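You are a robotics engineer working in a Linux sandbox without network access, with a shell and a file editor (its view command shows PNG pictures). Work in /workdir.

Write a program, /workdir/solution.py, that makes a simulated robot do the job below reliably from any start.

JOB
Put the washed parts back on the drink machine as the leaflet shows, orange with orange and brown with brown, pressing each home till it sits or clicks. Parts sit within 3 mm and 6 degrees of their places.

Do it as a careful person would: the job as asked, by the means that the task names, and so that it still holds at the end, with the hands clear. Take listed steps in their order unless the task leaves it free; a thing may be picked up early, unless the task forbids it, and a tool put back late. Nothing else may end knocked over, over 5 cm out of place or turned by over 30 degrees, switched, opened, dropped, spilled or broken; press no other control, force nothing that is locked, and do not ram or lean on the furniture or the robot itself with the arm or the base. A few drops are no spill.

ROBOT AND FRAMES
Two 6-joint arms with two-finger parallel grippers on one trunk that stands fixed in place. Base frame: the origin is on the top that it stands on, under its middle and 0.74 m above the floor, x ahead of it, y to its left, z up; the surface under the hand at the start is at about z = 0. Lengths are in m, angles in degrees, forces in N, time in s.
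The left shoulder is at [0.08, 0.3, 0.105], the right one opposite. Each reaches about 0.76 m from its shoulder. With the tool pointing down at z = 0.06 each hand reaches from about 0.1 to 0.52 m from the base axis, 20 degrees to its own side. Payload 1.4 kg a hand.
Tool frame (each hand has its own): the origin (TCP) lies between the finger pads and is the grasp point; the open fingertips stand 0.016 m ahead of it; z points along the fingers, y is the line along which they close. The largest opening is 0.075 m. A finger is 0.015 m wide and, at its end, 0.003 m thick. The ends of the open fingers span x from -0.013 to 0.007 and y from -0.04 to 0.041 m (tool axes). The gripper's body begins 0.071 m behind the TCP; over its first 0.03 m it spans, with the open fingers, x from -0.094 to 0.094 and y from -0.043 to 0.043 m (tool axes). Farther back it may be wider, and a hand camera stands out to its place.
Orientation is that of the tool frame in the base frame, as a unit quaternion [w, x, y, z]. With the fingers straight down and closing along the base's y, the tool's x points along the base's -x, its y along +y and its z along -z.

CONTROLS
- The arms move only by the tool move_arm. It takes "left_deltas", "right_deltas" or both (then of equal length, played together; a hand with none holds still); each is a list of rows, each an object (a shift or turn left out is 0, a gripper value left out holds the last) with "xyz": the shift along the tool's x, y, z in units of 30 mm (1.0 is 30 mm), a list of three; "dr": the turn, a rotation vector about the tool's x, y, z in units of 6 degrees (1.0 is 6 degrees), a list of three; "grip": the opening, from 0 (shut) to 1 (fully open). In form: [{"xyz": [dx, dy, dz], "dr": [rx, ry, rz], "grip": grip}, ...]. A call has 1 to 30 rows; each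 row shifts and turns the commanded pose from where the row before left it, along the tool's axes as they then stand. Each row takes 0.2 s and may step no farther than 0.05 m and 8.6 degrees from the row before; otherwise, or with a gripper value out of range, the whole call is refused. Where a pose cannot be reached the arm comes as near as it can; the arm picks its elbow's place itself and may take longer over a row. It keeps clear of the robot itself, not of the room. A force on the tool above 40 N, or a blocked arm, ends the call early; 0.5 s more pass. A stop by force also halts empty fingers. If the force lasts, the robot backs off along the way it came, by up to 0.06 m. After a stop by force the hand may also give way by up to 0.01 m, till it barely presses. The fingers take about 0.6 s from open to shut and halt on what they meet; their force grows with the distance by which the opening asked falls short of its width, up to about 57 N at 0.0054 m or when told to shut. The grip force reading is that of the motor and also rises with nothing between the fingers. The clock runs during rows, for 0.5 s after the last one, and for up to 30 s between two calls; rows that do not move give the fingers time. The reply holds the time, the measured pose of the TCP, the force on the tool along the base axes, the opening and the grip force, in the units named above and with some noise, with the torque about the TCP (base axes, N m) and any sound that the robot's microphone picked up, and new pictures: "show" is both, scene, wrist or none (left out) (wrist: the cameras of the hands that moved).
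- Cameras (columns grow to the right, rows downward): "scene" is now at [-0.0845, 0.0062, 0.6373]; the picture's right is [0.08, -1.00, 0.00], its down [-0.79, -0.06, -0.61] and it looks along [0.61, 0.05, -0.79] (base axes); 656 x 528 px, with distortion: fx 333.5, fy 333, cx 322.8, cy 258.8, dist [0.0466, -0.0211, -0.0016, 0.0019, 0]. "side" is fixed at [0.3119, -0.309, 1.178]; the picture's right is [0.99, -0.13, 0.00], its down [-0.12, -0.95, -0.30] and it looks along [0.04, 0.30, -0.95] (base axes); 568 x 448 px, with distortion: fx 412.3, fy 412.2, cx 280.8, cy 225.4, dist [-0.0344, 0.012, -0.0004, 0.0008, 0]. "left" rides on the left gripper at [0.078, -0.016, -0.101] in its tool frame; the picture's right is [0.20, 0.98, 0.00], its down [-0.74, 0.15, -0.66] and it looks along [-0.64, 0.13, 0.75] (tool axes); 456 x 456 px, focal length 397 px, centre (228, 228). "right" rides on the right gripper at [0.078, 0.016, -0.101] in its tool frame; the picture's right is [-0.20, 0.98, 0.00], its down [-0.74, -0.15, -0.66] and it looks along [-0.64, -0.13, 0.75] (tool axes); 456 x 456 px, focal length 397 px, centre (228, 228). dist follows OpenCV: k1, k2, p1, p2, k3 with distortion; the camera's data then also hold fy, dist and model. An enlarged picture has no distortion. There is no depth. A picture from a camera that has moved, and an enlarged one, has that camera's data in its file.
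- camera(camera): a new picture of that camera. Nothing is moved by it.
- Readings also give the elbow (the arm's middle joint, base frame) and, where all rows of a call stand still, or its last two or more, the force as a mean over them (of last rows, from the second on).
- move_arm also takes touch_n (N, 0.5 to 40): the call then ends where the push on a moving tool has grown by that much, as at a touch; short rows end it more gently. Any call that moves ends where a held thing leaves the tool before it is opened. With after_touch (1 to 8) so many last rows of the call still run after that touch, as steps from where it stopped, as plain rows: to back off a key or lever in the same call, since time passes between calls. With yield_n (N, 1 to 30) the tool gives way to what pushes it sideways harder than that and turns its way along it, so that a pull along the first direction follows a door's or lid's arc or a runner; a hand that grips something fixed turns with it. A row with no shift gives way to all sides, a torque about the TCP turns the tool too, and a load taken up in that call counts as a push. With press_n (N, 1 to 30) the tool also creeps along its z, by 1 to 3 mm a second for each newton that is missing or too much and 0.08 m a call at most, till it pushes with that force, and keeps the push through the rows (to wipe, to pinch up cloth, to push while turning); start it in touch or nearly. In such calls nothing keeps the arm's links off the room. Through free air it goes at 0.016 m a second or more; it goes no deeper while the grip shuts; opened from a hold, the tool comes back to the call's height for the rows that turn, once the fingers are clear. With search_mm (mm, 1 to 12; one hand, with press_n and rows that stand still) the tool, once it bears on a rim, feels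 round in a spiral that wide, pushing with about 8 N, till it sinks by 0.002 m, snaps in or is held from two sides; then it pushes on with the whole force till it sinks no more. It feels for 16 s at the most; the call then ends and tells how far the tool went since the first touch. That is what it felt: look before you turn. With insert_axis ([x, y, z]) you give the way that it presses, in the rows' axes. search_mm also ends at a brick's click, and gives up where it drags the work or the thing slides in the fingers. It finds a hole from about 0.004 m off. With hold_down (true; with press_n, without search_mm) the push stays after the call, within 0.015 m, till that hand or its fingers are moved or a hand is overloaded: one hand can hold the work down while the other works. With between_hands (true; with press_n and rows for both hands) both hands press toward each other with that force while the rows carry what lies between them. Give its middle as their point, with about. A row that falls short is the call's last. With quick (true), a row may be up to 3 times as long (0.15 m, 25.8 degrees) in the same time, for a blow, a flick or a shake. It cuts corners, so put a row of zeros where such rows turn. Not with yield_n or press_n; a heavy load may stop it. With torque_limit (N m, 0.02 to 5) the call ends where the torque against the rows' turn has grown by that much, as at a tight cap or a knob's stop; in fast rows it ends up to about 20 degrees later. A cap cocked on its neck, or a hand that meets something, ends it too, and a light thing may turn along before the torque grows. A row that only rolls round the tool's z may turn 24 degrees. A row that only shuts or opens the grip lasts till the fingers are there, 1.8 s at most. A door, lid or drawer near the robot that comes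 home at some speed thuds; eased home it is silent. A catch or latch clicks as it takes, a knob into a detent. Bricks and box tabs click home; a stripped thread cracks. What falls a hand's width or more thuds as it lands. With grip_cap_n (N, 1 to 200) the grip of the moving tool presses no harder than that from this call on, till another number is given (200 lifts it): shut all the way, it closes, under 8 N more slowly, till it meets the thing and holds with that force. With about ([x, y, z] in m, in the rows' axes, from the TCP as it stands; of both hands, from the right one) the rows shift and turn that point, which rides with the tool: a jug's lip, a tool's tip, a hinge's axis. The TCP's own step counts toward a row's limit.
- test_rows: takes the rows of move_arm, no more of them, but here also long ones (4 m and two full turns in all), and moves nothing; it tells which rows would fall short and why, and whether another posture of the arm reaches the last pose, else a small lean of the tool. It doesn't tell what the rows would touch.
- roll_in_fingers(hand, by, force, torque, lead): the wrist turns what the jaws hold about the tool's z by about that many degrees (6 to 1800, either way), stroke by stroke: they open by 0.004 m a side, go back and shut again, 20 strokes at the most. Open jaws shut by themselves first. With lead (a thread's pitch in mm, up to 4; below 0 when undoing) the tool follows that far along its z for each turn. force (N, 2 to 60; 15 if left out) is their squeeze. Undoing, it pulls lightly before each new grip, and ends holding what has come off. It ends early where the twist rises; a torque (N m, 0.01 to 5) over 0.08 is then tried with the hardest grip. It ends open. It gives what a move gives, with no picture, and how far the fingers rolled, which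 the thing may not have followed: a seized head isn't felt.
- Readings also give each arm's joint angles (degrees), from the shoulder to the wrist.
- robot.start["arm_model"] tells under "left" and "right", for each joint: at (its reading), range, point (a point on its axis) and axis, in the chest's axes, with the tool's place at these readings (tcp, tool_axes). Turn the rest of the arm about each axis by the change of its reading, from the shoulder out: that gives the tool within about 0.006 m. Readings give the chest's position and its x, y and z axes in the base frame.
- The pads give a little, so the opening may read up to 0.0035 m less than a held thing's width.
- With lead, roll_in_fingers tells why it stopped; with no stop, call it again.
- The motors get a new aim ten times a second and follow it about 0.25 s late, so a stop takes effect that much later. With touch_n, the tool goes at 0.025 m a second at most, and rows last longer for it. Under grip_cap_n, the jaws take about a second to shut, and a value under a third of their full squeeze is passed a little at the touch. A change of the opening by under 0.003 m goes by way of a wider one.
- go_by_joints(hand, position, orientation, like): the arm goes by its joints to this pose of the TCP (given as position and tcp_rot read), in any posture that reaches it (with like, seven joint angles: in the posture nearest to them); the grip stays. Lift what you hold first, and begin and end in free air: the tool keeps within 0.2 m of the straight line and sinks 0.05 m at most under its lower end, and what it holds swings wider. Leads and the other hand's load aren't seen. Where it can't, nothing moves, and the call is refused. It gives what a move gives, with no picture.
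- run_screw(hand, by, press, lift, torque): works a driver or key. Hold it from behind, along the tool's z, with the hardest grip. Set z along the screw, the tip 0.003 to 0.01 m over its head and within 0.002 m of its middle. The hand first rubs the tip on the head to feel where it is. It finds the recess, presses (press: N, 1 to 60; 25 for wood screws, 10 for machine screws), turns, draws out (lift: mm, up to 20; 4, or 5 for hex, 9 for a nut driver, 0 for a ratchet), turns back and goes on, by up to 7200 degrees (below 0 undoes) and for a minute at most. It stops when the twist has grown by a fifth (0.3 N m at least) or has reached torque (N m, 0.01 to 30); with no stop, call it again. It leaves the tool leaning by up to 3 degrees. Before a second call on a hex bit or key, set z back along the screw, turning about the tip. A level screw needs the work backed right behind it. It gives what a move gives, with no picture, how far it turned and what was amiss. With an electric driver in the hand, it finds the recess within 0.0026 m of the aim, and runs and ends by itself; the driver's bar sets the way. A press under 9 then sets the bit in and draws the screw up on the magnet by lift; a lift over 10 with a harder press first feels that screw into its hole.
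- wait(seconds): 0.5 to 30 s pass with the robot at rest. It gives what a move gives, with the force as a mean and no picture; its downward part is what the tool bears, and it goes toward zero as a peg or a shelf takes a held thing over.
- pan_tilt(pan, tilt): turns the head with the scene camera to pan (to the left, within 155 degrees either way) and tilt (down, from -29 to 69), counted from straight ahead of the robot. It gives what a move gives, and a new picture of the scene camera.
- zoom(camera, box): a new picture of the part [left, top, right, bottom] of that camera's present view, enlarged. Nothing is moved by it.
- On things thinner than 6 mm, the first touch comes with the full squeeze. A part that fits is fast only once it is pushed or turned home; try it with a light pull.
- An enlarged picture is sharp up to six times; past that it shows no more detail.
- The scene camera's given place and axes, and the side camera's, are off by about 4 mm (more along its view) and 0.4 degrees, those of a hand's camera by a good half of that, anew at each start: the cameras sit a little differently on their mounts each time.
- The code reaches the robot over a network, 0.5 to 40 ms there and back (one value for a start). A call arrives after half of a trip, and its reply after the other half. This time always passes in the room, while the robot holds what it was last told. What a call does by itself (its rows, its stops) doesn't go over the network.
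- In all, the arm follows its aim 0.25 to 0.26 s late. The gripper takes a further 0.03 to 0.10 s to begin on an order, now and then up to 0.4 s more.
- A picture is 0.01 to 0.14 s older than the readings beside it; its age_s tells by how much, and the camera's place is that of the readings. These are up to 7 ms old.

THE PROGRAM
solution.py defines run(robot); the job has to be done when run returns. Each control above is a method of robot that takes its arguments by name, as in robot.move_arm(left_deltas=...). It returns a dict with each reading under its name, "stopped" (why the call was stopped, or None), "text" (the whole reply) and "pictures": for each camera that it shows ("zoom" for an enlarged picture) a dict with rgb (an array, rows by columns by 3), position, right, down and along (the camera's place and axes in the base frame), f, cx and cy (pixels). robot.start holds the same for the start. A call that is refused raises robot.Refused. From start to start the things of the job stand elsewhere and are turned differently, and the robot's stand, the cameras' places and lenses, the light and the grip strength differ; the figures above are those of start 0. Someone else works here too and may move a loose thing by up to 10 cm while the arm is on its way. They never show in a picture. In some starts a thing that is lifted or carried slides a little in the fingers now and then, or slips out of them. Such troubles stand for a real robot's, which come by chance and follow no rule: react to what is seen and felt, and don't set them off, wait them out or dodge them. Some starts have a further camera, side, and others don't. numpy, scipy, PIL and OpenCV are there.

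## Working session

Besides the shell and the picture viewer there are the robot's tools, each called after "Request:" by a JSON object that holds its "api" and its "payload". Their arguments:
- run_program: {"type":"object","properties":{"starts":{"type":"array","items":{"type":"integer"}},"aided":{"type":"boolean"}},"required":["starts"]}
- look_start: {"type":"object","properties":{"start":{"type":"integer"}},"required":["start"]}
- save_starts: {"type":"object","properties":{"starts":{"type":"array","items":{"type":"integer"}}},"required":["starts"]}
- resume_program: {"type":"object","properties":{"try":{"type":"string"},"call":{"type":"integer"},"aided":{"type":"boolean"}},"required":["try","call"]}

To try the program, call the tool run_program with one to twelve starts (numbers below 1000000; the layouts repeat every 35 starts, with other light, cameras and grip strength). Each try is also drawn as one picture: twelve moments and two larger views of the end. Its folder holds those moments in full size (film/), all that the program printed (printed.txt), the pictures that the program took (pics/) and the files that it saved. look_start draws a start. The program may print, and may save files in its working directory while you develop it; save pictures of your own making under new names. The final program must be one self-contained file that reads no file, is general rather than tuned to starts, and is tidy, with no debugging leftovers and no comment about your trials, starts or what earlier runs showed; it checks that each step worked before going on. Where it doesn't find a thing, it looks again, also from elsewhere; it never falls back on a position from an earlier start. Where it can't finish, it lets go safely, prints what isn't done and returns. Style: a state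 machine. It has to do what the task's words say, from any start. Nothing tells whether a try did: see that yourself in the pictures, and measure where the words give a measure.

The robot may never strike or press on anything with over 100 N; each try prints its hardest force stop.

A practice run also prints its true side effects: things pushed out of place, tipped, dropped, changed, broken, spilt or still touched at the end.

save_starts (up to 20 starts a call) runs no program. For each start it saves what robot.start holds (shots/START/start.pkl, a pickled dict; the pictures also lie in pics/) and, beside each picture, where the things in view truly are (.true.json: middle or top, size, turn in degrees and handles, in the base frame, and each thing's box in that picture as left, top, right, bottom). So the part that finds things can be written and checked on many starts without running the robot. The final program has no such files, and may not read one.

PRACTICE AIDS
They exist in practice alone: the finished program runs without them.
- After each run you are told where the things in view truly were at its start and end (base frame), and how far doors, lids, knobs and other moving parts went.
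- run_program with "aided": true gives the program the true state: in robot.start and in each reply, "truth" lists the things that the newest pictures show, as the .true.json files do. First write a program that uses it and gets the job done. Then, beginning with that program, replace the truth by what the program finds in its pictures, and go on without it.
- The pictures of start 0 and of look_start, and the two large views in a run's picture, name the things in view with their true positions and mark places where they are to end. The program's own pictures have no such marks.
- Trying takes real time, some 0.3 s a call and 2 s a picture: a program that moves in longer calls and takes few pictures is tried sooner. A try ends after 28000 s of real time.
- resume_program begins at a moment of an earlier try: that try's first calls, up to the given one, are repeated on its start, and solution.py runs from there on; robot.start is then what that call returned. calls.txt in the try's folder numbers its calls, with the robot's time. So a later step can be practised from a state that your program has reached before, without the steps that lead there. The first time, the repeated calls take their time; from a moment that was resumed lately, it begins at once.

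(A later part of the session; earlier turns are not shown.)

```bash
cd /workdir; cat src/60_arm.py; cat dev/hook.py; cat build.py
```

```text
# --------------------------------------------------------------------------
# An arm: where it truly is, and how to bring it to a pose despite its friction
# --------------------------------------------------------------------------

FRICTION = np.array([0.65, 0.6, 0.8, 0.9, 1.0, 0.7]) * DEG
STIFFNESS = np.array([80.0, 80.0, 80.0, 10.0, 10.0, 10.0])
ROCKING = np.repeat([sign * np.array(way) for way in ((1, 0), (0.8, 0.8), (0.8, -0.8), (0, 1)) for sign in (1, -1)], 2, 0)


class Trouble(Exception):
    """A step did not work."""


class Offsets:
    """How far the true joint angles lie from the readings: a Gaussian process fed by the hand's pictures."""

    MEMORY = 80
    FLAWS = np.sqrt([np.diag(spread(*[mm] * 3, *[degrees] * 3))
                     for mm, degrees in [(5.5, 0.55), *[(1, 0.3)] * 5, (2, 0.2)]])

    def __init__(self, chain):
        self.chain = chain
        self.places, self.values, self.noises = np.zeros((0, 6)), np.zeros((0, 6)), np.zeros((0, 6, 6))
        self.solve()

    def causes(self, q):
        """The offsets that come of a typical flaw in each link, each joint's zero and each joint's play."""
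        frames = self.chain.links(q)
        screws = self.chain.screws(frames)
        links = [np.broadcast_to(self.chain.base, frames[0].shape), *frames[:5], frames[6]]
        flaws = np.concatenate([adjoint(link) * size for link, size in zip(links, self.FLAWS)], -1)
        weight = carry_each(frames[5], np.array([[0, 0, 0.07]]))[..., 0, :, None]
        sinking = -(screws[..., :3, :] + np.cross(screws[..., 3:, :], weight, axis=-2))[..., 2:, :]
        zeros = np.broadcast_to(np.eye(6) * DEG, screws.shape)
        return np.concatenate([np.linalg.solve(screws, flaws), 1.2 * zeros, np.tanh(sinking / 0.008) * zeros], -1)

    def kernel(self, q, ages):
        """What is left beyond those causes is alike for postures that are near in place and time."""
        far = ((q[..., None, :] - self.places) ** 2).sum(-1) / DEG ** 2 / 2
        apart = abs(ages - np.arange(len(self.places), 0, -1))
        return (0.05 * np.exp(-far / 50 ** 2) + 0.015 * np.exp(-far / 12 ** 2 - apart / 5)) * DEG ** 2

    def learn(self, q, value, noise):
        self.places, self.values, self.noises = (
            np.concatenate([old, [new]])[-self.MEMORY:]
            for old, new in ((self.places, q), (self.values, value), (self.noises, noise)))
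        self.solve()

    def solve(self):
        causes = self.causes(self.places)
        self.known = causes.reshape(-1, causes.shape[-1])
        among = self.kernel(self.places, np.arange(len(self.places), 0, -1)[:, None])
        among = self.known @ self.known.T + np.kron(among, np.eye(6)) + block_diag(np.zeros((0, 0)), *self.noises)
        self.inverse = np.linalg.inv(among)
        self.weights = self.inverse @ self.values.ravel()

    def at(self, q):
        offsets = self.causes(q) @ (self.weights @ self.known) + self.kernel(q, 1) @ self.weights.reshape(-1, 6)
        return np.clip(offsets, -12 * DEG, 12 * DEG)

    def doubt(self, q):
        causes = self.causes(q)
        tie = causes @ self.known.T + np.kron(self.kernel(q, 0), np.eye(6))
        return causes @ causes.T + 0.065 * DEG ** 2 * np.eye(6) - tie @ self.inverse @ tie.T


class Arm:
    def __init__(self, robot, side):
        self.robot, self.side, self.name = robot, side, NAMES[side]
        self.chain = Chain(robot.start, self.name, side)
        self.offsets = Offsets(self.chain)
        self.hand = Body("hand", None)
        self.eye = Frame(None, self.hand)
        self.fingers = [Body("finger", finger_shape(s), parent=self.hand) for s in SIDES]
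        self.limbs = {link: Body("arm", Shape(post(45, spheres[[0, -1], 2] / MM + [-40, 40], (spheres[-1, 0] / MM, 0, 0))))
                      for link, spheres in LINK_BEADS.items()}
        self.held, self.span, self.shut = None, 0.0, False
        self.view, self.trim = None, np.zeros(6)
        self.clicked = self.popped = False      # whether a latch was heard to take, or to let go
        self.note(robot.start)
        self.command, self.adrift = self.chain.tool(self.read), True
        self.eye.local = inverse(self.command) @ camera_pose(robot.start["pictures"][self.name])
        self.hand.shape = hand_shape(self.eye.local)

    @property
    def bodies(self):
        return [self.hand, *self.fingers, *self.limbs.values()]

    def ghost(self, q, opening):
        """The arm's bodies as they would stand at other angles."""
        frames = self.chain.links(q)
        return [Body("hand", self.hand.shape, frames[-1]),
                *(Body("finger", finger.shape, frames[-1] @ shift(y=s * opening / 2)) for s, finger in zip(SIDES, self.fingers)),
                *(Body("arm", limb.shape, frames[link]) for link, limb in self.limbs.items())]

    def note(self, reply):
        """Take in new readings; the position is read more finely than the angles."""
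        self.reply = reply
        q = np.array(reply[self.name + "_joint angles"])[JOINTS] * DEG
        rest = carry(inverse(self.chain.tool(q)), reply[self.name + "_position"])
        self.read = q + np.linalg.pinv(self.chain.jacobian(q)[:3]) @ rest
        self.width = reply[self.name + "_width"] / MM
        for s, finger in zip(SIDES, self.fingers):
            finger.local = shift(y=s * self.width / 2)
        self.reckon()

    def reckon(self):
        self.q = self.read + self.offsets.at(self.read)
        frames = self.chain.links(self.q)
        self.hand.local = frames[-1]
        for link, limb in self.limbs.items():
            limb.local = frames[link]

    def doubt(self):
        jacobian = self.chain.jacobian(self.q)
        return jacobian @ self.offsets.doubt(self.read) @ jacobian.T

    def learn(self, covariance):
        """The hand has been put where a picture shows it."""
        back = np.linalg.inv(self.chain.jacobian(self.q))
        noise = back @ (3 * covariance + spread(0.15, 0.15, 0.15, 0.05, 0.05, 0.05)) @ back.T
        self.offsets.learn(self.read, self.chain.joints(self.hand.local) - self.read, noise)
        self.reckon()

    def reading(self, q):
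        """What the joints read when they truly stand at q."""
        return q - self.offsets.at(q - self.offsets.at(q))

    def line(self, goal, start=None):
        """True joint angles along the straight way of the hand to a pose."""
        start = self.hand.world if start is None else start
        return self.chain.joints(np.array([blend(start, goal, share) for share in np.linspace(0, 1, 9)]))

    def paced(self, path, pace):
        """Readings along a path of true angles, a row apart, each led by the friction that it meets."""
        if np.isnan(path).any():
            raise Trouble("the pose is out of reach")
        fine = np.vstack([np.linspace(a, b, int(abs(b - a).max() / DEG) + 2)[1:] for a, b in zip(path, path[1:])])
        fine = self.reading(np.vstack([path[:1], fine]))
        tools = self.chain.tool(fine)
        steps = np.array([difference(a, b) for a, b in zip(tools, tools[1:])])
        cost = np.maximum(np.linalg.norm(steps[:, :3], axis=1) / MM, np.linalg.norm(steps[:, 3:], axis=1) / DEG * 5)
        spent = np.r_[0, np.cumsum(cost + 1e-9)]
        marks = np.linspace(0, spent[-1], int(spent[-1] / pace) + 2)
        rows = np.array([np.interp(marks, spent, joint) for joint in fine.T]).T
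        ahead = rows[np.minimum(np.arange(1, len(rows)) + 1, len(rows) - 1)] - rows[np.maximum(np.arange(len(rows) - 1) - 2, 0)]
        return list(rows[1:] + FRICTION * np.tanh(ahead / (0.2 * DEG)))

    def send(self, readings, opening=None):
        """Command a row for each set of readings."""
        if self.adrift:
            self.anchor()
        rows, commands, readings = [], [self.command], np.array(readings)
        if self.held is not None:
            weight, middle = -self.held.kind.weight * DOWN, carry(self.held.local, self.held.shape.middle)
            readings = readings + [self.yielding(q, weight, middle) for q in readings]
        for tool in self.chain.tool(np.clip(readings, *self.chain.limits + [[1.5 * DEG], [-1.5 * DEG]])):
            step = difference(commands[-1], tool)
            count = int(max(np.linalg.norm(step[:3]) / (48 * MM), np.linalg.norm(step[3:]) / (8.4 * DEG))) + 1
            for left in range(count, 0, -1):
                step = difference(commands[-1], tool) / left
                commands.append(commands[-1] @ motion(step))
                rows.append({"xyz": (step[:3] / (30 * MM)).tolist(), "dr": (step[3:] / (6 * DEG)).tolist()})
        if opening is not None:
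            rows[0]["grip"], self.shut = opening / WIDEST, opening == 0
        for first in range(0, len(rows), 30):
            self.command = commands[min(first + 30, len(rows))]
            self.call(rows[first:first + 30])

    def call(self, rows):
        reply = self.robot.move_arm(**{self.name + "_deltas": rows})
        self.note(reply)
        for sound in re.findall("snap|click|pop", str(reply.get("heard"))):
            self.clicked, self.popped = sound != "pop", sound == "pop"
        if reply["stopped"] or "out of reach" in reply["text"]:
            self.command = self.chain.tool(self.read)
            raise Trouble(reply["stopped"] or "the pose is out of reach")
        if self.held is not None and not self.holding():
            raise Trouble("it slipped out of the fingers")

    def holding(self):
        """Whether the fingers stand as wide as what they are meant to hold."""
        return self.width > 0.6 and abs(self.width - self.span) < 4

    def anchor(self):
        """Rows add to a command that a stop leaves uncertain; a move by joints, where granted, sets it outright."""
        tool = self.chain.tool(self.read)
        x, y, z, w = Rotation.from_matrix(tool[:3, :3]).as_quat().tolist()
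        with suppress(self.robot.Refused):
            self.note(self.robot.go_by_joints(hand=self.name, position=tool[:3, 3].tolist(), orientation=[w, x, y, z],
                                              like=self.reply[self.name + "_joint angles"]))
            self.command, self.adrift = tool, False

    def travel(self, path, pace=30, opening=None):
        self.trim = self.trim * np.exp(-np.linalg.norm(path[-1] - self.q) / 0.5)
        rows = self.paced(path, pace)
        self.send(np.array([*rows, rows[-1], rows[-1], self.reading(path[-1])]) + self.trim, opening)
        if opening is not None and abs(self.width - opening) > 4:
            raise Trouble("the fingers have met something")

    def glide(self, goal, pace=12):
        self.travel(self.line(goal), pace)

    def approach(self, goal, way, points, within=0.8):
        """Come to a pose along a way, over and over, till points of the hand lie on their lines within so many mm."""
        q, back = self.reading(self.chain.joints(np.array([goal, pose(None, -6 * MM * way) @ goal])))
        side = np.where(q >= back, 1, -1)
        lead, back = 1.2 * FRICTION * side, back - 0.4 * DEG * side
        for gain in (0.9, 0.7, 0.5, 0.5):
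            self.send(np.array([*[back - lead] * 3, (back + q) / 2 + lead, *[q + lead] * 3, q]) + self.trim)
            self.trim = np.clip(self.trim + gain * (q - self.read), -1.5 * DEG, 1.5 * DEG)
            miss = (carry(self.hand.world, points) - carry(goal, points)) / MM
            if np.linalg.norm(np.cross(miss, way), axis=1).max() < within and abs(miss @ way).max() < 3 * within:
                return

    def yielding(self, q, force, point):
        """How far the command has to lead the joints for a force (N, world axes) at a point of the hand."""
        force = self.chain.tool(q)[:3, :3].T @ force
        return self.chain.jacobian(q).T @ np.r_[force, np.cross(point, force)] / STIFFNESS

    def feel(self, goals, pace=3):
        """Go slowly through some poses that lie just past a touch."""
        rows = []
        for start, goal in zip([self.hand.world, *goals], goals):
            rows += self.paced(self.line(goal, start), pace)
            rows += rows[-1:]
        self.send(np.array(rows) + self.trim)

    def short_of(self, goal, way):
        return (goal - self.hand.world)[:3, 3] @ way / MM

    def push(self, goal, way, point, force, pace=4, wiggle=0):
        """Go straight to a pose, bear on it with a force along a way, perhaps rocking across it, and ease off."""
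        start, length = self.hand.world, self.short_of(goal, way)
        for stage in (blend(start, goal, gone / length) for gone in np.arange(14, length - 20, 28)):
            self.feel([stage], pace)
            if self.short_of(stage, way) > 8:
                raise Trouble("it has caught on something")
        path = self.line(goal)
        rows, q = self.paced(path, pace), self.reading(path[-1])
        across = wiggle * ROCKING @ [np.cross(way, [0, 1, 0]), [0, 1, 0]] if wiggle else []
        forces = [*np.outer((0.2, 0.4, 0.6, 0.8, 1), force * way), *(force * way + lead for lead in across),
                  *np.outer((force, force, force / 2, min(force / 4, 4)), way)]
        self.send(np.array([*rows, *(q + self.yielding(q, lead, point) for lead in forces)]) + self.trim)
        self.send([self.read] * 2)

    def coax(self, goal, way, nudges):
        """Slide what the fingers hold on to the depth of a pose, moving it a little aside wherever it catches."""
        end = shift(*self.short_of(goal, way) * way) @ self.hand.world
        for y, z in nudges:
            self.approach(shift(*[0, y, z] - 14 * way) @ end, way, TIPS[:1], 0.5)
            for depth, lag in ((-6, 2.5), (0, 5.5)):
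                stage = shift(*[0, y, z] + depth * way) @ end
                self.feel([stage])
                if self.short_of(stage, way) > lag:
                    break
            else:
                return

    def grip(self, opening):
        self.shut |= opening == 0
        self.call([{"grip": opening / WIDEST}, {}])
        self.shut = opening == 0

    def picture(self):
        self.view = View(self.robot.camera(camera=self.name)["pictures"][self.name], self.eye)
        return self.view


# ===================== development harness (not part of the final file) =====================
import pickle, time as _time, traceback, base64, zlib, os
np.set_printoptions(precision=2, suppress=True, linewidth=200)
U6 = np.array([1e3] * 3 + [1 / DEG] * 3)
_LOG = open('log.txt', 'w'); _CALLS = []; _TRUTH = []; _N = [0]; _SNAPS = {}; _T0 = _time.time(); _PICS = [True]; TAG = ['']
def say(*a):
    print('[%d %.0fs]' % (_N[0], _time.time() - _T0), *a, file=_LOG, flush=True)
def six(T): return difference(np.eye(4), T) * U6
class Proxy:
    def __init__(s, robot): s._r = robot; s.start = robot.start; s.Refused = robot.Refused; _CALLS.append(('start', {}, s._strip(robot.start))); s._truth(robot.start); 'SNAP' in globals() and s._fake()
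    def _fake(s): s.start = {**s.start, 'pictures': {h: dict(right=[1, 0, 0], down=[0, 1, 0], along=[0, 0, 1], position=[0, 0, 0]) for h in ('left', 'right')}}
    def _strip(s, r): return {**r, 'pictures': {c: {k: v for k, v in p.items() if k != 'rgb'} for c, p in r.get('pictures', {}).items()}}
    def _truth(s, r):
        t = r.get('truth')
        if t: _TRUTH.append((_N[0], t['things'] if isinstance(t, dict) else t))
    def __getattr__(s, name):
        def f(**kw):
            r = getattr(s._r, name)(**kw); _N[0] += 1; _CALLS.append((name, kw, s._strip(r))); s._truth(r); _CALLS[-1][2]['n'] = _N[0]
            for c, pic in r.get('pictures', {}).items(): cv2.imwrite('p%03d%s.png' % (_N[0], c), np.asarray(pic['rgb'])[..., ::-1])
            h = 'left' if 'left_deltas' in kw else 'right' if 'right_deltas' in kw else kw.get('hand')
            if h:
                known = ('time', 'left_', 'right_', 'chest', 'head', 'left joints', 'right joints')
                extra = [l for l in r['text'].split('\n') if l and not l.startswith(known)]
                say('   .', h[0], len(kw.get(h + '_deltas', [])), {k: v for k, v in kw.items() if 'deltas' not in k} or '', 't', r['time'], 'F', r[h + '_force'], 'w %.1f/%.0f' % (r[h + '_width'] * 1e3, r[h + '_finger_force']), *extra)
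            return r
        return f
def overlay(view, sets, k=1):
    im = np.clip(255 * (view.rgb / 255) ** 0.75, 0, 255).astype(np.uint8)
    if k != 1: im = cv2.resize(im, None, fx=k, fy=k, interpolation=cv2.INTER_CUBIC)
    im = np.ascontiguousarray(im)
    for e in sets:
        if e.view is view:
            for (u, v), s in zip((view.pixels(e.local()) + .5) * k - .5, e.agreement()):
                cv2.circle(im, (int(u * 8), int(v * 8)), 7, (0, 255, 0) if s > .4 else (255, 0, 255), -1, cv2.LINE_AA, 3)
    return im
def draw(sets, tag=''):
    views = list({id(e.view): e.view for e in sets}.values())
    ims = []
    for v in views:
        im = overlay(v, sets, 640 / v.size[1]); ims.append(im[::-1, ::-1] if v.size[0] == v.size[1] else im)
    if ims: cv2.imwrite('v%03d%s.jpg' % (_N[0], tag), np.hstack(ims)[..., ::-1], [cv2.IMWRITE_JPEG_QUALITY, 88])
def per_body(sets):
    d = {}
    for e in sets: d.setdefault(getattr(e.body, 'title', e.body.name).replace('left ', 'L').replace('right ', 'R'), []).append(e.agreement())
    return ' '.join('%s:%.2f/%d' % (k, np.concatenate(v).mean(), sum(map(len, v))) for k, v in d.items())
def frames_of(b): return [b.machine, b.head, *b.mats.values(), *b.parts, *(f for a in b.arms.values() for f in (a.hand, a.eye))]
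def plain(o): return {k: v for k, v in vars(o).items() if isinstance(v, (np.ndarray, int, float, str, bool, type(None))) and k not in ('parent', 'held')}
def vplain(v): return None if v is None else plain(v) | {'rgb': None}
def vmake(d, parent):
    if d is None: return None
    v = View.__new__(View); vars(v).update(d); v.parent = parent; return v
JOB = [None]
def snapshot(b, key=None, **more):
    F = frames_of(b); j = JOB[0]
    job = j and dict(v=plain(j), todo=[b.parts.index(p) for p in j.todo], arm=j.arm and j.arm.side, grasp=j.grasp and replace(j.grasp, arm=j.grasp.arm.side).__dict__)
    _SNAPS[key or _N[0]] = pickle.dumps(dict(frames=[(plain(f), F.index(f.parent) if f.parent in F else None) for f in F], bench=plain(b), ov=vplain(b.overview), job=job,
        arms={s: (plain(a), plain(a.offsets) | {'inverse': None, 'known': None}, F.index(a.held) if a.held else None, vplain(a.view)) for s, a in b.arms.items()}, more=more))
def restore(b, blob, note=True, j=None):
    d = pickle.loads(blob); F = frames_of(b)
    for f, (v, p) in zip(F, d['frames']): vars(f).update({k: x for k, x in v.items() if k != 'home' or 'NEWHOME' not in globals()}); f.parent = None if p is None else F[p]
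    vars(b).update(d['bench']); b.overview = vmake(d['ov'], b.head)
    for s, (v, o, h, w) in d['arms'].items(): a = b.arms[s]; vars(a).update(v); vars(a.offsets).update(o); a.view = vmake(w, a.eye); a.hand.shape = hand_shape(a.eye.local); a.offsets.solve(); a.held = None if h is None else F[h]; a.span = a.held.kind.width if a.held and not a.span else a.span; a.note(b.robot.start) if note else (a.reckon(), [setattr(f, 'local', shift(y=k * a.width / 2)) for k, f in zip(SIDES, a.fingers)])
    if j:
        s = d['job']; vars(j).update(s['v']); j.todo = [b.parts[i] for i in s['todo']]; j.arm = s['arm'] and b.arms[s['arm']]; j.grasp = s['grasp'] and Grasp(**{**s['grasp'], 'arm': b.arms[s['grasp']['arm']]})
    return d['more']
def true_error(b, p, since=0):
    ts = [t for n, ts in _TRUTH[-4:] if n >= since for t in ts if t['name'].endswith(p.name) and 'centre' in t and (p.name != 'canister' or 'lid' not in t['name'])]
    if not ts: return ''
    o = np.array([.289, .040 if b.machine.world[1, 3] > -.01 else -.06, 0]); e = carry(inverse(b.machine.world), p.middle)
    t = min(ts[::-1], key=lambda t: round(np.linalg.norm(t['centre'] - o - e), 2)); c = (t['centre'] - o) / MM
    return 'TRUE off %s yaw %s tilt %s ERR %s' % ((c - carry(p.home, p.shape.middle) / MM).round(), t.get('yaw'), t.get('tilt'), (e / MM - c).round(1))
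def where(b, p): return (difference(b.machine.world @ p.home, p.world) * U6).round(1)
_look = Bench.look
def look(b, arm, subject=None, watcher=None, *a, **k):
    h0 = arm.hand.world; s0 = None if subject is None else subject.local; t = _time.time(); n0 = _N[0] + 1; snapshot(b, ('pre', n0), side=arm.side, subject=subject and b.parts.index(subject), helped=bool(watcher)); r = _look(b, arm, subject, watcher, *a, **k)
    snapshot(b, ('look', n0), side=arm.side, subject=subject and b.parts.index(subject), eyes=[v.world for v in {id(e.view): e.view for e in b.seen}.values()], tag=TAG[0])
    w = where(b, subject) if subject else None
    say('  look', arm.name[0] + ('+' if watcher else ''), r if not isinstance(r, float) else round(r, 2), 'hand', (difference(h0, arm.hand.world) * U6).round(1),
        *(('subj %.2f' % b.sight(subject), (difference(s0, subject.local) * U6).round(1)) if subject else ()), *(('AT', w) if subject and abs(w[:3]).max() < 160 else ()), '%.1fs' % (_time.time() - t), subject and true_error(b, subject, n0) or '', *(['GONE', g] if (g := [p.title for p in b.missing(b.parts) if p is not subject]) else []), '\n        ', 'delta', ((arm.q - arm.read) / DEG).round(2), per_body(b.seen))
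    if _PICS[0]: draw(b.seen)
    return r
Bench.look = look
def truth_of(p):
    ts = [t for n, ts in _TRUTH[-1:] for t in ts if t['name'].endswith(p.name) and 'centre' in t and (p.name != 'canister' or 'lid' not in t['name'])]
    return [t for t in ts if len(ts) == 1 or all(np.linalg.norm(o.middle - t['centre']) > .02 for o in JOB[0].bench.parts if o.kind is p.kind and o is not p)]
def logged(name):
    f = getattr(Bench, name)
    def g(b, part, *a, **k):
        t = _time.time(); s0 = part.local; w0 = part.world; k0 = b.sight(part); n0 = _N[0] + 1
        name != 'shifted' and snapshot(b, (name, n0), subject=b.parts.index(part), pixels=a[2:])
        r = f(b, part, *a, **k)
        if r or name != 'shifted': say('  ' + name, part.title, r, '%.2f' % k0, (difference(w0, part.world) * U6).round(1), 'NOW', (part.middle / MM).round(), 'up', part.world[2, :3].round(2), '%.1fs' % (_time.time() - t), true_error(b, part), *([np.round(a[2]).tolist()] if a[2:] else []))
        return r
    setattr(Bench, name, g)
for _name in ('search', 'search_all', 'shifted'): logged(_name)
_adopt = Bench.adopt
def adopt(b, part, view, rating, local, enough):
    keep = part.local; part.local = local; say('    best %.2f like %.2f' % (rating, likeness(view, part, b.scene)), (part.middle / MM).round(), 'up', part.world[2, :3].round(2))
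    _PICS[0] and view.rgb is not None and draw(edge_sets([view], [part], b.scene), 's'); part.local = keep
    return _adopt(b, part, view, rating, local, enough)
Bench.adopt = adopt
_stock = Bench.take_stock
def take_stock(b, priors):
    first = bool(priors); m0 = [m.local for m in b.mats.values()]; _stock(b, priors)
    say('  stock', [(difference(a, m.local) * U6).round(1)[[0, 1, 5]] for a, m in zip(m0, b.mats.values())], ['%.2f' % b.sight(f) for f in (b.machine, *b.mats.values())], per_body(b.seen))
    if not first and _TRUTH and JOB[0]:
        p = JOB[0].part; n = _N[0] + 1; b.robot.camera(camera='scene'); ts = truth_of(p)
        for t in ts[:1]: enlarged(b.robot, 'scene', b.overview, np.array(t['centre']), p.size + 140)
        snapshot(b, ('case', n), subject=b.parts.index(p), truth=ts); say('  CASE', n, p.title, [(t['centre'], t.get('yaw'), t.get('tilt')) for t in ts])
Bench.take_stock = take_stock
_call = Arm.call; _DROPPED = set(); _RNG = np.random.default_rng(); _WHEN = {}
def call(a, rows):
    p = a.held
    if 'DROPS' in globals() and p is not None and p.parent is a.hand and p not in _DROPPED:
        when = _WHEN.setdefault(p, _RNG.choice(['lift', 'carry', 'no'], p=[.35 * DROPS, .65 * DROPS, 1 - DROPS]))
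        if when == TAG[0] and len(rows) > (4, 9)[when == 'carry']:
            _DROPPED.add(p); k = int(_RNG.integers(1, len(rows) - 3)); rows = [dict(r) for r in rows[:k + 3]]; rows[k]['grip'] = min((a.width + 16) / 75, 1)
            a.note(a.robot.move_arm(**{a.name + '_deltas': rows})); a.note(a.robot.move_arm(**{a.name + '_deltas': [{}, {}]})); a.shut = False; a.span = -9
            say('INJECT', when, k, (p.middle / MM).round()); a.command = a.chain.tool(a.read); raise Trouble('it slipped out of the fingers')
    return _call(a, rows)
Arm.call = call
_route = Room.route
def route(s, *a, **k):
    t = _time.time(); r = _route(s, *a, **k)
    if _time.time() - t > 1.5: say('  route', len(r), '%.1fs' % (_time.time() - t))
    return r
Room.route = route
_after = Job.after
def after(j, s, t): say('TROUBLE', repr(t), [f.name for f in traceback.extract_tb(t.__traceback__) if f.name != 'g'][1:]); dump(); return None if globals().get('STRICT') else _after(j, s, t)
Job.after = after
_pb = Job.put_back
def put_back(j):
    r = _pb(j)
    if 'SKIP' not in globals() or not j.todo: return r
    gone = [j.todo.pop(0)]
    for p in list(j.todo):
        if any(p.goes_on(g) for g in gone): gone.append(p); j.todo.remove(p)
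    say('SKIPPED', [p.title for p in gone]); j.failures = Counter(); j.gate = j.misses = 0; return j.plan if j.todo else j.finish
Job.put_back = put_back
def wrap_states():
    import functools
    def wrap(name, f):
        @functools.wraps(f)
        def g(j, *a):
            JOB[0] = j; TAG[0] = name; snapshot(j.bench, _N[0] or 'zero', state=name) if _N[0] not in _SNAPS else 0
            say('==', name, j.part.title if j.todo else '', *a, *(('grasp', j.grasp.arm.name, '%.1f' % j.grasp.strain, six(j.grasp.grip).round(), j.grasp.width, j.grasp.spot is not None and six(j.grasp.spot).round(), j.grasp.handed) if name == 'pick' else ()))
            if name == 'plan': dump()
            return f(j, *a)
        return g
    for name in STATES:
        if hasattr(Job, name): setattr(Job, name, wrap(name, getattr(Job, name)))
STATES = 'rise survey calibrate plan pick lift set_down carry align enter press release shove check finish search recover put_back regrip review'.split()
def dump(): pickle.dump(dict(calls=_CALLS, snaps=_SNAPS), open('calls.pkl', 'wb'))
def run(robot):
    try:
        wrap_states(); j = JOB[0] = Job(Proxy(robot)); state = None
        if 'SNAP' in globals(): more = restore(j.bench, SNAP, j=j); state = getattr(j, globals().get('STATE') or more['state'])
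        if 'ONLY' in globals(): j.todo = [p for p in j.todo if p.name in ONLY or p.title in ONLY]
        if 'test' in globals(): test(j)
        else: j.run(state)
    except Exception: say(traceback.format_exc()); print(traceback.format_exc()[-300:])
    finally: dump(); say('END')
"""build.py [final] [test.py] [RUN_DIR:CALL]  -> solution.py"""
import sys, glob, pickle, base64, zlib
args = sys.argv[1:]
text = '\n\n'.join(open(f).read().strip('\n') + '\n' for f in sorted(glob.glob('/workdir/src/*.py')))
if 'final' not in args:
    text += open('/workdir/dev/hook.py').read()
    for a in args:
        if ':' in a:
            d, n = a.split(':'); snaps = pickle.load(open(glob.glob('/workdir/runs/%s*/calls.pkl' % d)[0], 'rb'))['snaps']
            text += '\nSNAP = zlib.decompress(base64.b64decode(%r)); _N[0] = %d\n' % (base64.b64encode(zlib.compress(snaps[int(n)])), int(n))
        elif '=' in a: text += '\n' + a + '\n'
        else: text += '\n' + open(a).read()
open('/workdir/solution.py', 'w').write(text)
compile(text, 'solution.py', 'exec'); print(text.count('\n'), 'lines')
```

```bash
cd /workdir; cat dev/replay.py; ls dev; for s in 0 13 14 15 16 17 18 19; do echo == $s; grep -a "CASE" runs/026_start$s/log.txt | cut -c1-150 | awk '!seen[$4$5$6]++' | head -30; done
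```

```text
"""offline access to a run's snapshots: j=job_at('016',60)"""
import os
exec(open('/workdir/dev/sim.py').read())
_cwd=os.getcwd();os.makedirs('/tmp/w',exist_ok=True);os.chdir('/tmp/w');exec(open('/workdir/dev/hook.py').read());os.chdir(_cwd)
_LOG=sys.stdout;_PICS[0]=False
_RUNS={}
def run_data(run):
    if run not in _RUNS:
        d=glob.glob('/workdir/runs/%s*'%run)[0];_RUNS[run]=d,pickle.load(open(d+'/calls.pkl','rb'))
    return _RUNS[run]
def pic_at(run,n):
    d,D=run_data(run);r=next(c[2] for c in D['calls'] if c[2].get('n')==n);(cam,p),=r['pictures'].items()
    return {**r,'pictures':{cam:{**p,'rgb':cv2.imread('%s/p%03d%s.png'%(d,n,cam))[...,::-1]}}}
class Tape:
    def __init__(s,run,n): s.run,s.n=run,n;s.start={**pickle.load(open('/workdir/shots/0/start.pkl','rb'))}
    def camera(s,**k): s.n+=1;return pic_at(s.run,s.n-1)
    zoom=pan_tilt=camera
def job_at(run,key):
    d,D=run_data(run);n=key if isinstance(key,int) else key[1];j=Job(Tape(run,n));JOB[0]=j;j.more=restore(j.bench,D['snaps'][key],False,j);_N[0]=n;return j
augeval.py
base.py
bundle.pkl
cmdchk.py
dry.py
dry_more.py
errs.py
feas.py
feas2.py
feas3.py
feas4.py
feas5.py
fit0.py
fit1.py
fit2.out
fit2.py
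fix.py
gates.py
gpfit.py
hand_fit.py
hook.py
kin.py
layouts.py
models0.py
moves.py
par.pkl
par_zoom.pkl
pareval.py
plan1.py
plans.py
relook.py
replay.py
sfit.py
shoves.py
show2.py
show3.py
sim.py
stat.py
stiff.py
sub.py
t.sh
t1.py
t2.py
t3.py
t4.py
t5.py
t6.py
t7.py
t_common.py
t_dyn.py
topple.py
tri.py
util.py
watch.py
watch2.py
== 0
[187 464s]   CASE 186 left nozzle [([0.297, 0.206, 0.019], -176.0, 70)]
[207 498s]   CASE 206 left nozzle [([0.297, 0.206, 0.019], -176.0, 70)]
[226 531s]   CASE 225 left nozzle [([0.297, 0.206, 0.019], -176.0, 70)]
[244 559s]   CASE 243 left nozzle [([0.297, 0.206, 0.019], -176.0, 70)]
[262 587s]   CASE 261 left nozzle [([0.297, 0.206, 0.019], -176.0, 70)]
[280 613s]   CASE 279 left nozzle [([0.297, 0.206, 0.019], -176.0, 70)]
[342 756s]   CASE 341 right funnel [([0.297, -0.243, 0.028], -90.0, 0)]
[357 781s]   CASE 356 right funnel [([0.297, -0.243, 0.028], -90.0, 0)]
[374 812s]   CASE 373 right funnel [([0.297, -0.243, 0.028], -90.0, 0)]
[397 886s]   CASE 396 right funnel [([0.297, -0.243, 0.028], -90.0, 0)]
[457 1047s]   CASE 456 right trap [([0.307, -0.159, 0.016], -90.0, 0)]
[734 1838s]   CASE 733 right canister [([0.494, -0.1, 0.079], -29.0, 47)]
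[760 2397s]   CASE 759 right canister [([0.494, -0.1, 0.079], -29.0, 47)]
[776 2442s]   CASE 775 right canister [([0.494, -0.1, 0.079], -29.0, 47)]
[800 3161s]   CASE 799 right canister [([0.494, -0.1, 0.079], -29.0, 47)]
[820 3680s]   CASE 819 right canister [([0.494, -0.1, 0.079], -29.0, 47)]
[840 4211s]   CASE 839 right canister [([0.494, -0.1, 0.079], -29.0, 47)]
[860 4665s]   CASE 859 right canister [([0.494, -0.1, 0.079], -29.0, 47)]
[884 5133s]   CASE 883 right canister [([0.494, -0.1, 0.079], -29.0, 47)]
[904 5566s]   CASE 903 right canister [([0.494, -0.1, 0.079], -29.0, 47)]
[990 6200s]   CASE 989 left chute [([0.248, 0.443, 0.03], -91.0, 0)]
[1096 6485s]   CASE 1095 panel [([0.462, -0.141, 0.036], 0.0, 5)]
[1112 6556s]   CASE 1111 panel [([0.462, -0.141, 0.036], 0.0, 5)]
[1127 6640s]   CASE 1126 panel [([0.462, -0.141, 0.036], 0.0, 5)]
[1142 6727s]   CASE 1141 panel [([0.462, -0.141, 0.036], 0.0, 5)]
[1157 6812s]   CASE 1156 panel [([0.462, -0.141, 0.036], 0.0, 5)]
[1172 6874s]   CASE 1171 panel [([0.462, -0.141, 0.036], 0.0, 5)]
== 13
[36 63s]   CASE 35 pan [([0.539, 0.191, 0.017], -90.0, 0)]
[60 126s]   CASE 59 pan [([0.152, -0.044, 0.009], -93.0, 0)]
[78 229s]   CASE 77 pan [([0.152, -0.044, 0.009], -93.0, 0)]
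[90 244s]   CASE 89 pan [([0.152, -0.044, 0.009], -93.0, 0)]
[107 359s]   CASE 106 pan [([0.152, -0.044, 0.009], -93.0, 0)]
[124 458s]   CASE 123 pan [([0.152, -0.044, 0.009], -93.0, 0)]
[141 569s]   CASE 140 pan [([0.152, -0.044, 0.009], -93.0, 0)]
[172 721s]   CASE 171 left nozzle [([0.304, 0.066, 0.022], 41.0, 106)]
[215 786s]   CASE 214 left nozzle [([0.304, 0.066, 0.022], 41.0, 106)]
[270 903s]   CASE 269 left nozzle [([0.304, 0.066, 0.022], 41.0, 106)]
[308 990s]   CASE 307 left nozzle [([0.304, 0.066, 0.022], 41.0, 106)]
[351 1053s]   CASE 350 left nozzle [([0.304, 0.066, 0.022], 41.0, 106)]
[406 1157s]   CASE 405 left nozzle [([0.304, 0.066, 0.022], 41.0, 106)]
[461 1260s]   CASE 460 left nozzle [([0.304, 0.066, 0.022], 41.0, 106)]
[520 1373s]   CASE 519 right nozzle [([0.233, -0.428, 0.025], -82.0, 0)]
[569 1490s]   CASE 568 right funnel [([0.224, -0.362, 0.028], -82.0, 0)]
[594 1577s]   CASE 593 right funnel [([0.224, -0.362, 0.028], -82.0, 0)]
[618 1660s]   CASE 617 right funnel [([0.224, -0.362, 0.028], -82.0, 0)]
[642 1761s]   CASE 641 right funnel [([0.224, -0.362, 0.028], -82.0, 0)]
[660 1819s]   CASE 659 right funnel [([0.224, -0.362, 0.028], -82.0, 0)]
[753 2131s]   CASE 752 right canister [([0.364, -0.353, 0.048], -82.0, 0)]
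[853 2487s]   CASE 852 right auger [([0.353, -0.28, 0.023], -82.0, 0)]
[878 2585s]   CASE 877 right auger [([0.353, -0.28, 0.023], -82.0, 0)]
[903 2707s]   CASE 902 right auger [([0.353, -0.28, 0.023], -82.0, 0)]
[927 2827s]   CASE 926 right auger [([0.353, -0.28, 0.023], -82.0, 0)]
[960 2948s]   CASE 959 right auger [([0.373, -0.408, 0.016], 94.0, 126)]
[978 3004s]   CASE 977 right auger [([0.373, -0.408, 0.016], 94.0, 126)]
[998 3062s]   CASE 997 right auger [([0.373, -0.408, 0.016], 94.0, 126)]
[1018 3113s]   CASE 1017 right auger [([0.373, -0.408, 0.016], 94.0, 126)]
[1036 3167s]   CASE 1035 right auger [([0.373, -0.408, 0.016], 94.0, 126)]
== 14
[197 485s]   CASE 196 right nozzle [([0.242, -0.279, 0.025], -90.0, 0)]
[722 1936s]   CASE 721 left chute [([0.226, 0.446, 0.03], -92.0, 0)]
[736 1961s]   CASE 735 left chute [([0.226, 0.446, 0.03], -92.0, 0)]
[759 2070s]   CASE 758 left chute [([0.231, 0.446, 0.03], -92.0, 0)]
[780 2164s]   CASE 779 left chute [([0.231, 0.446, 0.03], -92.0, 0)]
[801 2261s]   CASE 800 left chute [([0.231, 0.446, 0.03], -92.0, 0)]
[873 2559s]   CASE 872 right chute [([0.242, -0.352, 0.03], -90.0, 0)]
== 15
[93 225s]   CASE 92 grille [([0.521, -0.307, 0.019], -89.0, 0)]
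[114 307s]   CASE 113 grille [([0.518, -0.308, 0.019], -89.0, 0)]
[210 574s]   CASE 209 left nozzle [([0.306, 0.276, 0.019], 113.0, 69)]
[238 646s]   CASE 237 left nozzle [([0.313, 0.282, 0.019], 91.0, 70)]
[280 756s]   CASE 279 left nozzle [([0.163, 0.112, 0.011], -99.0, 70)]
[322 823s]   CASE 321 left nozzle [([0.163, 0.112, 0.011], -99.0, 70)]
[373 916s]   CASE 372 left nozzle [([0.163, 0.112, 0.011], -99.0, 70)]
[424 1003s]   CASE 423 left nozzle [([0.163, 0.112, 0.011], -99.0, 70)]
[475 1086s]   CASE 474 left nozzle [([0.163, 0.112, 0.011], -99.0, 70)]
[526 1172s]   CASE 525 left nozzle [([0.163, 0.112, 0.011], -99.0, 70)]
[740 1717s]   CASE 739 left auger [([0.368, 0.238, 0.023], -92.0, 0)]
[820 1976s]   CASE 819 right auger [([0.388, -0.174, 0.023], -89.0, 0)]
[1071 2948s]   CASE 1070 right lid [([0.39, 0.09, 0.258], -90.0, 0)]
== 16
[36 49s]   CASE 35 pan [([0.529, 0.291, 0.017], -91.0, 0)]
[242 583s]   CASE 241 right nozzle [([0.222, -0.21, 0.011], -1.0, 70)]
[273 660s]   CASE 272 right nozzle [([0.195, -0.173, 0.011], -25.0, 70)]
[373 910s]   CASE 372 right funnel [([0.295, -0.225, 0.028], -81.0, 0)]
[389 937s]   CASE 388 right funnel [([0.295, -0.225, 0.028], -81.0, 0)]
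[411 993s]   CASE 410 right funnel [([0.294, -0.224, 0.028], -80.0, 0)]
[438 1055s]   CASE 437 right funnel [([0.294, -0.224, 0.028], -80.0, 0)]
[534 1311s]   CASE 533 right trap [([0.285, -0.146, 0.016], -117.0, 0)]
[740 2042s]   CASE 739 left chute [([0.254, 0.432, 0.03], -93.0, 0), ([0.258, -0.362, 0.03], -99.0, 0)]
[834 2386s]   CASE 833 right chute [([0.078, 0.068, 0.021], -128.0, 90)]
[1249 4058s]   CASE 1248 left lid [([0.397, 0.398, 0.019], -92.0, 0)]
[1357 4333s]   CASE 1356 panel [([0.314, -0.283, 0.015], 86.0, 100)]
[1373 4366s]   CASE 1372 panel [([0.314, -0.283, 0.015], 86.0, 100)]
[1389 4398s]   CASE 1388 panel [([0.314, -0.283, 0.015], 86.0, 100)]
[1406 4453s]   CASE 1405 panel [([0.318, -0.282, 0.011], 83.0, 90)]
[1419 4493s]   CASE 1418 panel [([0.318, -0.282, 0.011], 83.0, 90)]
[1432 4535s]   CASE 1431 panel [([0.318, -0.282, 0.011], 83.0, 90)]
[1445 4569s]   CASE 1444 panel [([0.318, -0.282, 0.011], 83.0, 90)]
[1458 4614s]   CASE 1457 panel [([0.318, -0.282, 0.011], 83.0, 90)]
[1471 4658s]   CASE 1470 panel [([0.318, -0.282, 0.011], 83.0, 90)]
== 17
[36 52s]   CASE 35 pan [([0.57, 0.295, 0.017], -93.0, 0)]
[258 609s]   CASE 257 left funnel [([0.27, 0.275, 0.026], -70.0, 50)]
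[318 756s]   CASE 317 right funnel [([0.275, -0.208, 0.026], -103.0, 50)]
[447 1101s]   CASE 446 left canister [([0.425, 0.308, 0.048], -92.0, 0)]
[533 1296s]   CASE 532 left auger [([0.246, 0.165, 0.008], -96.0, 77)]
[615 1512s]   CASE 614 right auger [([0.055, -0.074, 0.008], -76.0, 170)]
[641 1602s]   CASE 640 right auger [([0.055, -0.074, 0.008], -76.0, 170)]
[658 1641s]   CASE 657 right auger [([0.055, -0.074, 0.008], -76.0, 170)]
[840 2368s]   CASE 839 right chute [([0.314, -0.347, 0.03], -84.0, 0)]
[1021 3081s]   CASE 1020 panel [([0.218, -0.114, 0.009], -49.0, 87)]
[1037 3120s]   CASE 1036 panel [([0.218, -0.114, 0.009], -49.0, 87)]
[1052 3154s]   CASE 1051 panel [([0.218, -0.114, 0.009], -49.0, 87)]
== 18
[36 63s]   CASE 35 pan [([0.526, 0.301, 0.017], -89.0, 0)]
[346 881s]   CASE 345 left trap [([0.251, 0.212, 0.016], -89.0, 0)]
[407 1040s]   CASE 406 right trap [([0.221, -0.15, 0.016], -89.0, 0)]
[634 1651s]   CASE 633 left auger [([0.233, 0.209, 0.018], 100.0, 129)]
[659 1739s]   CASE 658 left auger [([0.237, 0.217, 0.018], 112.0, 103)]
[735 2009s]   CASE 734 left auger [([0.28, 0.078, 0.145], 10.0, 15)]
[760 2103s]   CASE 759 left auger [([0.28, 0.078, 0.145], 10.0, 15)]
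[783 2183s]   CASE 782 left auger [([0.28, 0.078, 0.145], 10.0, 15)]
[803 2233s]   CASE 802 left auger [([0.28, 0.078, 0.145], 10.0, 15)]
[827 2319s]   CASE 826 left auger [([0.28, 0.078, 0.145], 10.0, 15)]
[851 2384s]   CASE 850 left auger [([0.28, 0.078, 0.145], 10.0, 15)]
== 19
[114 263s]   CASE 113 grille [([0.201, 0.055, 0.03], -55.0, 13)]
[135 519s]   CASE 134 grille [([0.201, 0.055, 0.03], -55.0, 13)]
[147 533s]   CASE 146 grille [([0.201, 0.055, 0.03], -55.0, 13)]
[167 808s]   CASE 166 grille [([0.201, 0.055, 0.03], -55.0, 13)]
[187 1091s]   CASE 186 grille [([0.201, 0.055, 0.03], -55.0, 13)]
[207 1356s]   CASE 206 grille [([0.201, 0.055, 0.03], -55.0, 13)]
[241 1595s]   CASE 240 left nozzle [([0.306, 0.211, 0.031], -161.0, 61)]
[287 1744s]   CASE 286 left nozzle [([0.069, 0.102, 0.011], 123.0, 70)]
[342 1921s]   CASE 341 right nozzle [([0.286, -0.04, 0.141], -141.0, 0)]
[449 2231s]   CASE 448 right funnel [([0.247, -0.083, 0.026], 162.0, 91)]
[472 2327s]   CASE 471 right funnel [([0.247, -0.083, 0.026], 162.0, 91)]
[495 2429s]   CASE 494 right funnel [([0.247, -0.083, 0.026], 162.0, 91)]
[519 2515s]   CASE 518 right funnel [([0.247, -0.083, 0.026], 162.0, 91)]
[543 2621s]   CASE 542 right funnel [([0.247, -0.083, 0.026], 162.0, 91)]
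[565 2753s]   CASE 564 right funnel [([0.247, -0.083, 0.026], 162.0, 91)]
[601 2938s]   CASE 600 left trap [([0.301, 0.215, 0.016], -89.0, 0)]
[1091 4471s]   CASE 1090 left lid [([0.444, 0.403, 0.019], -90.0, 0)]
```

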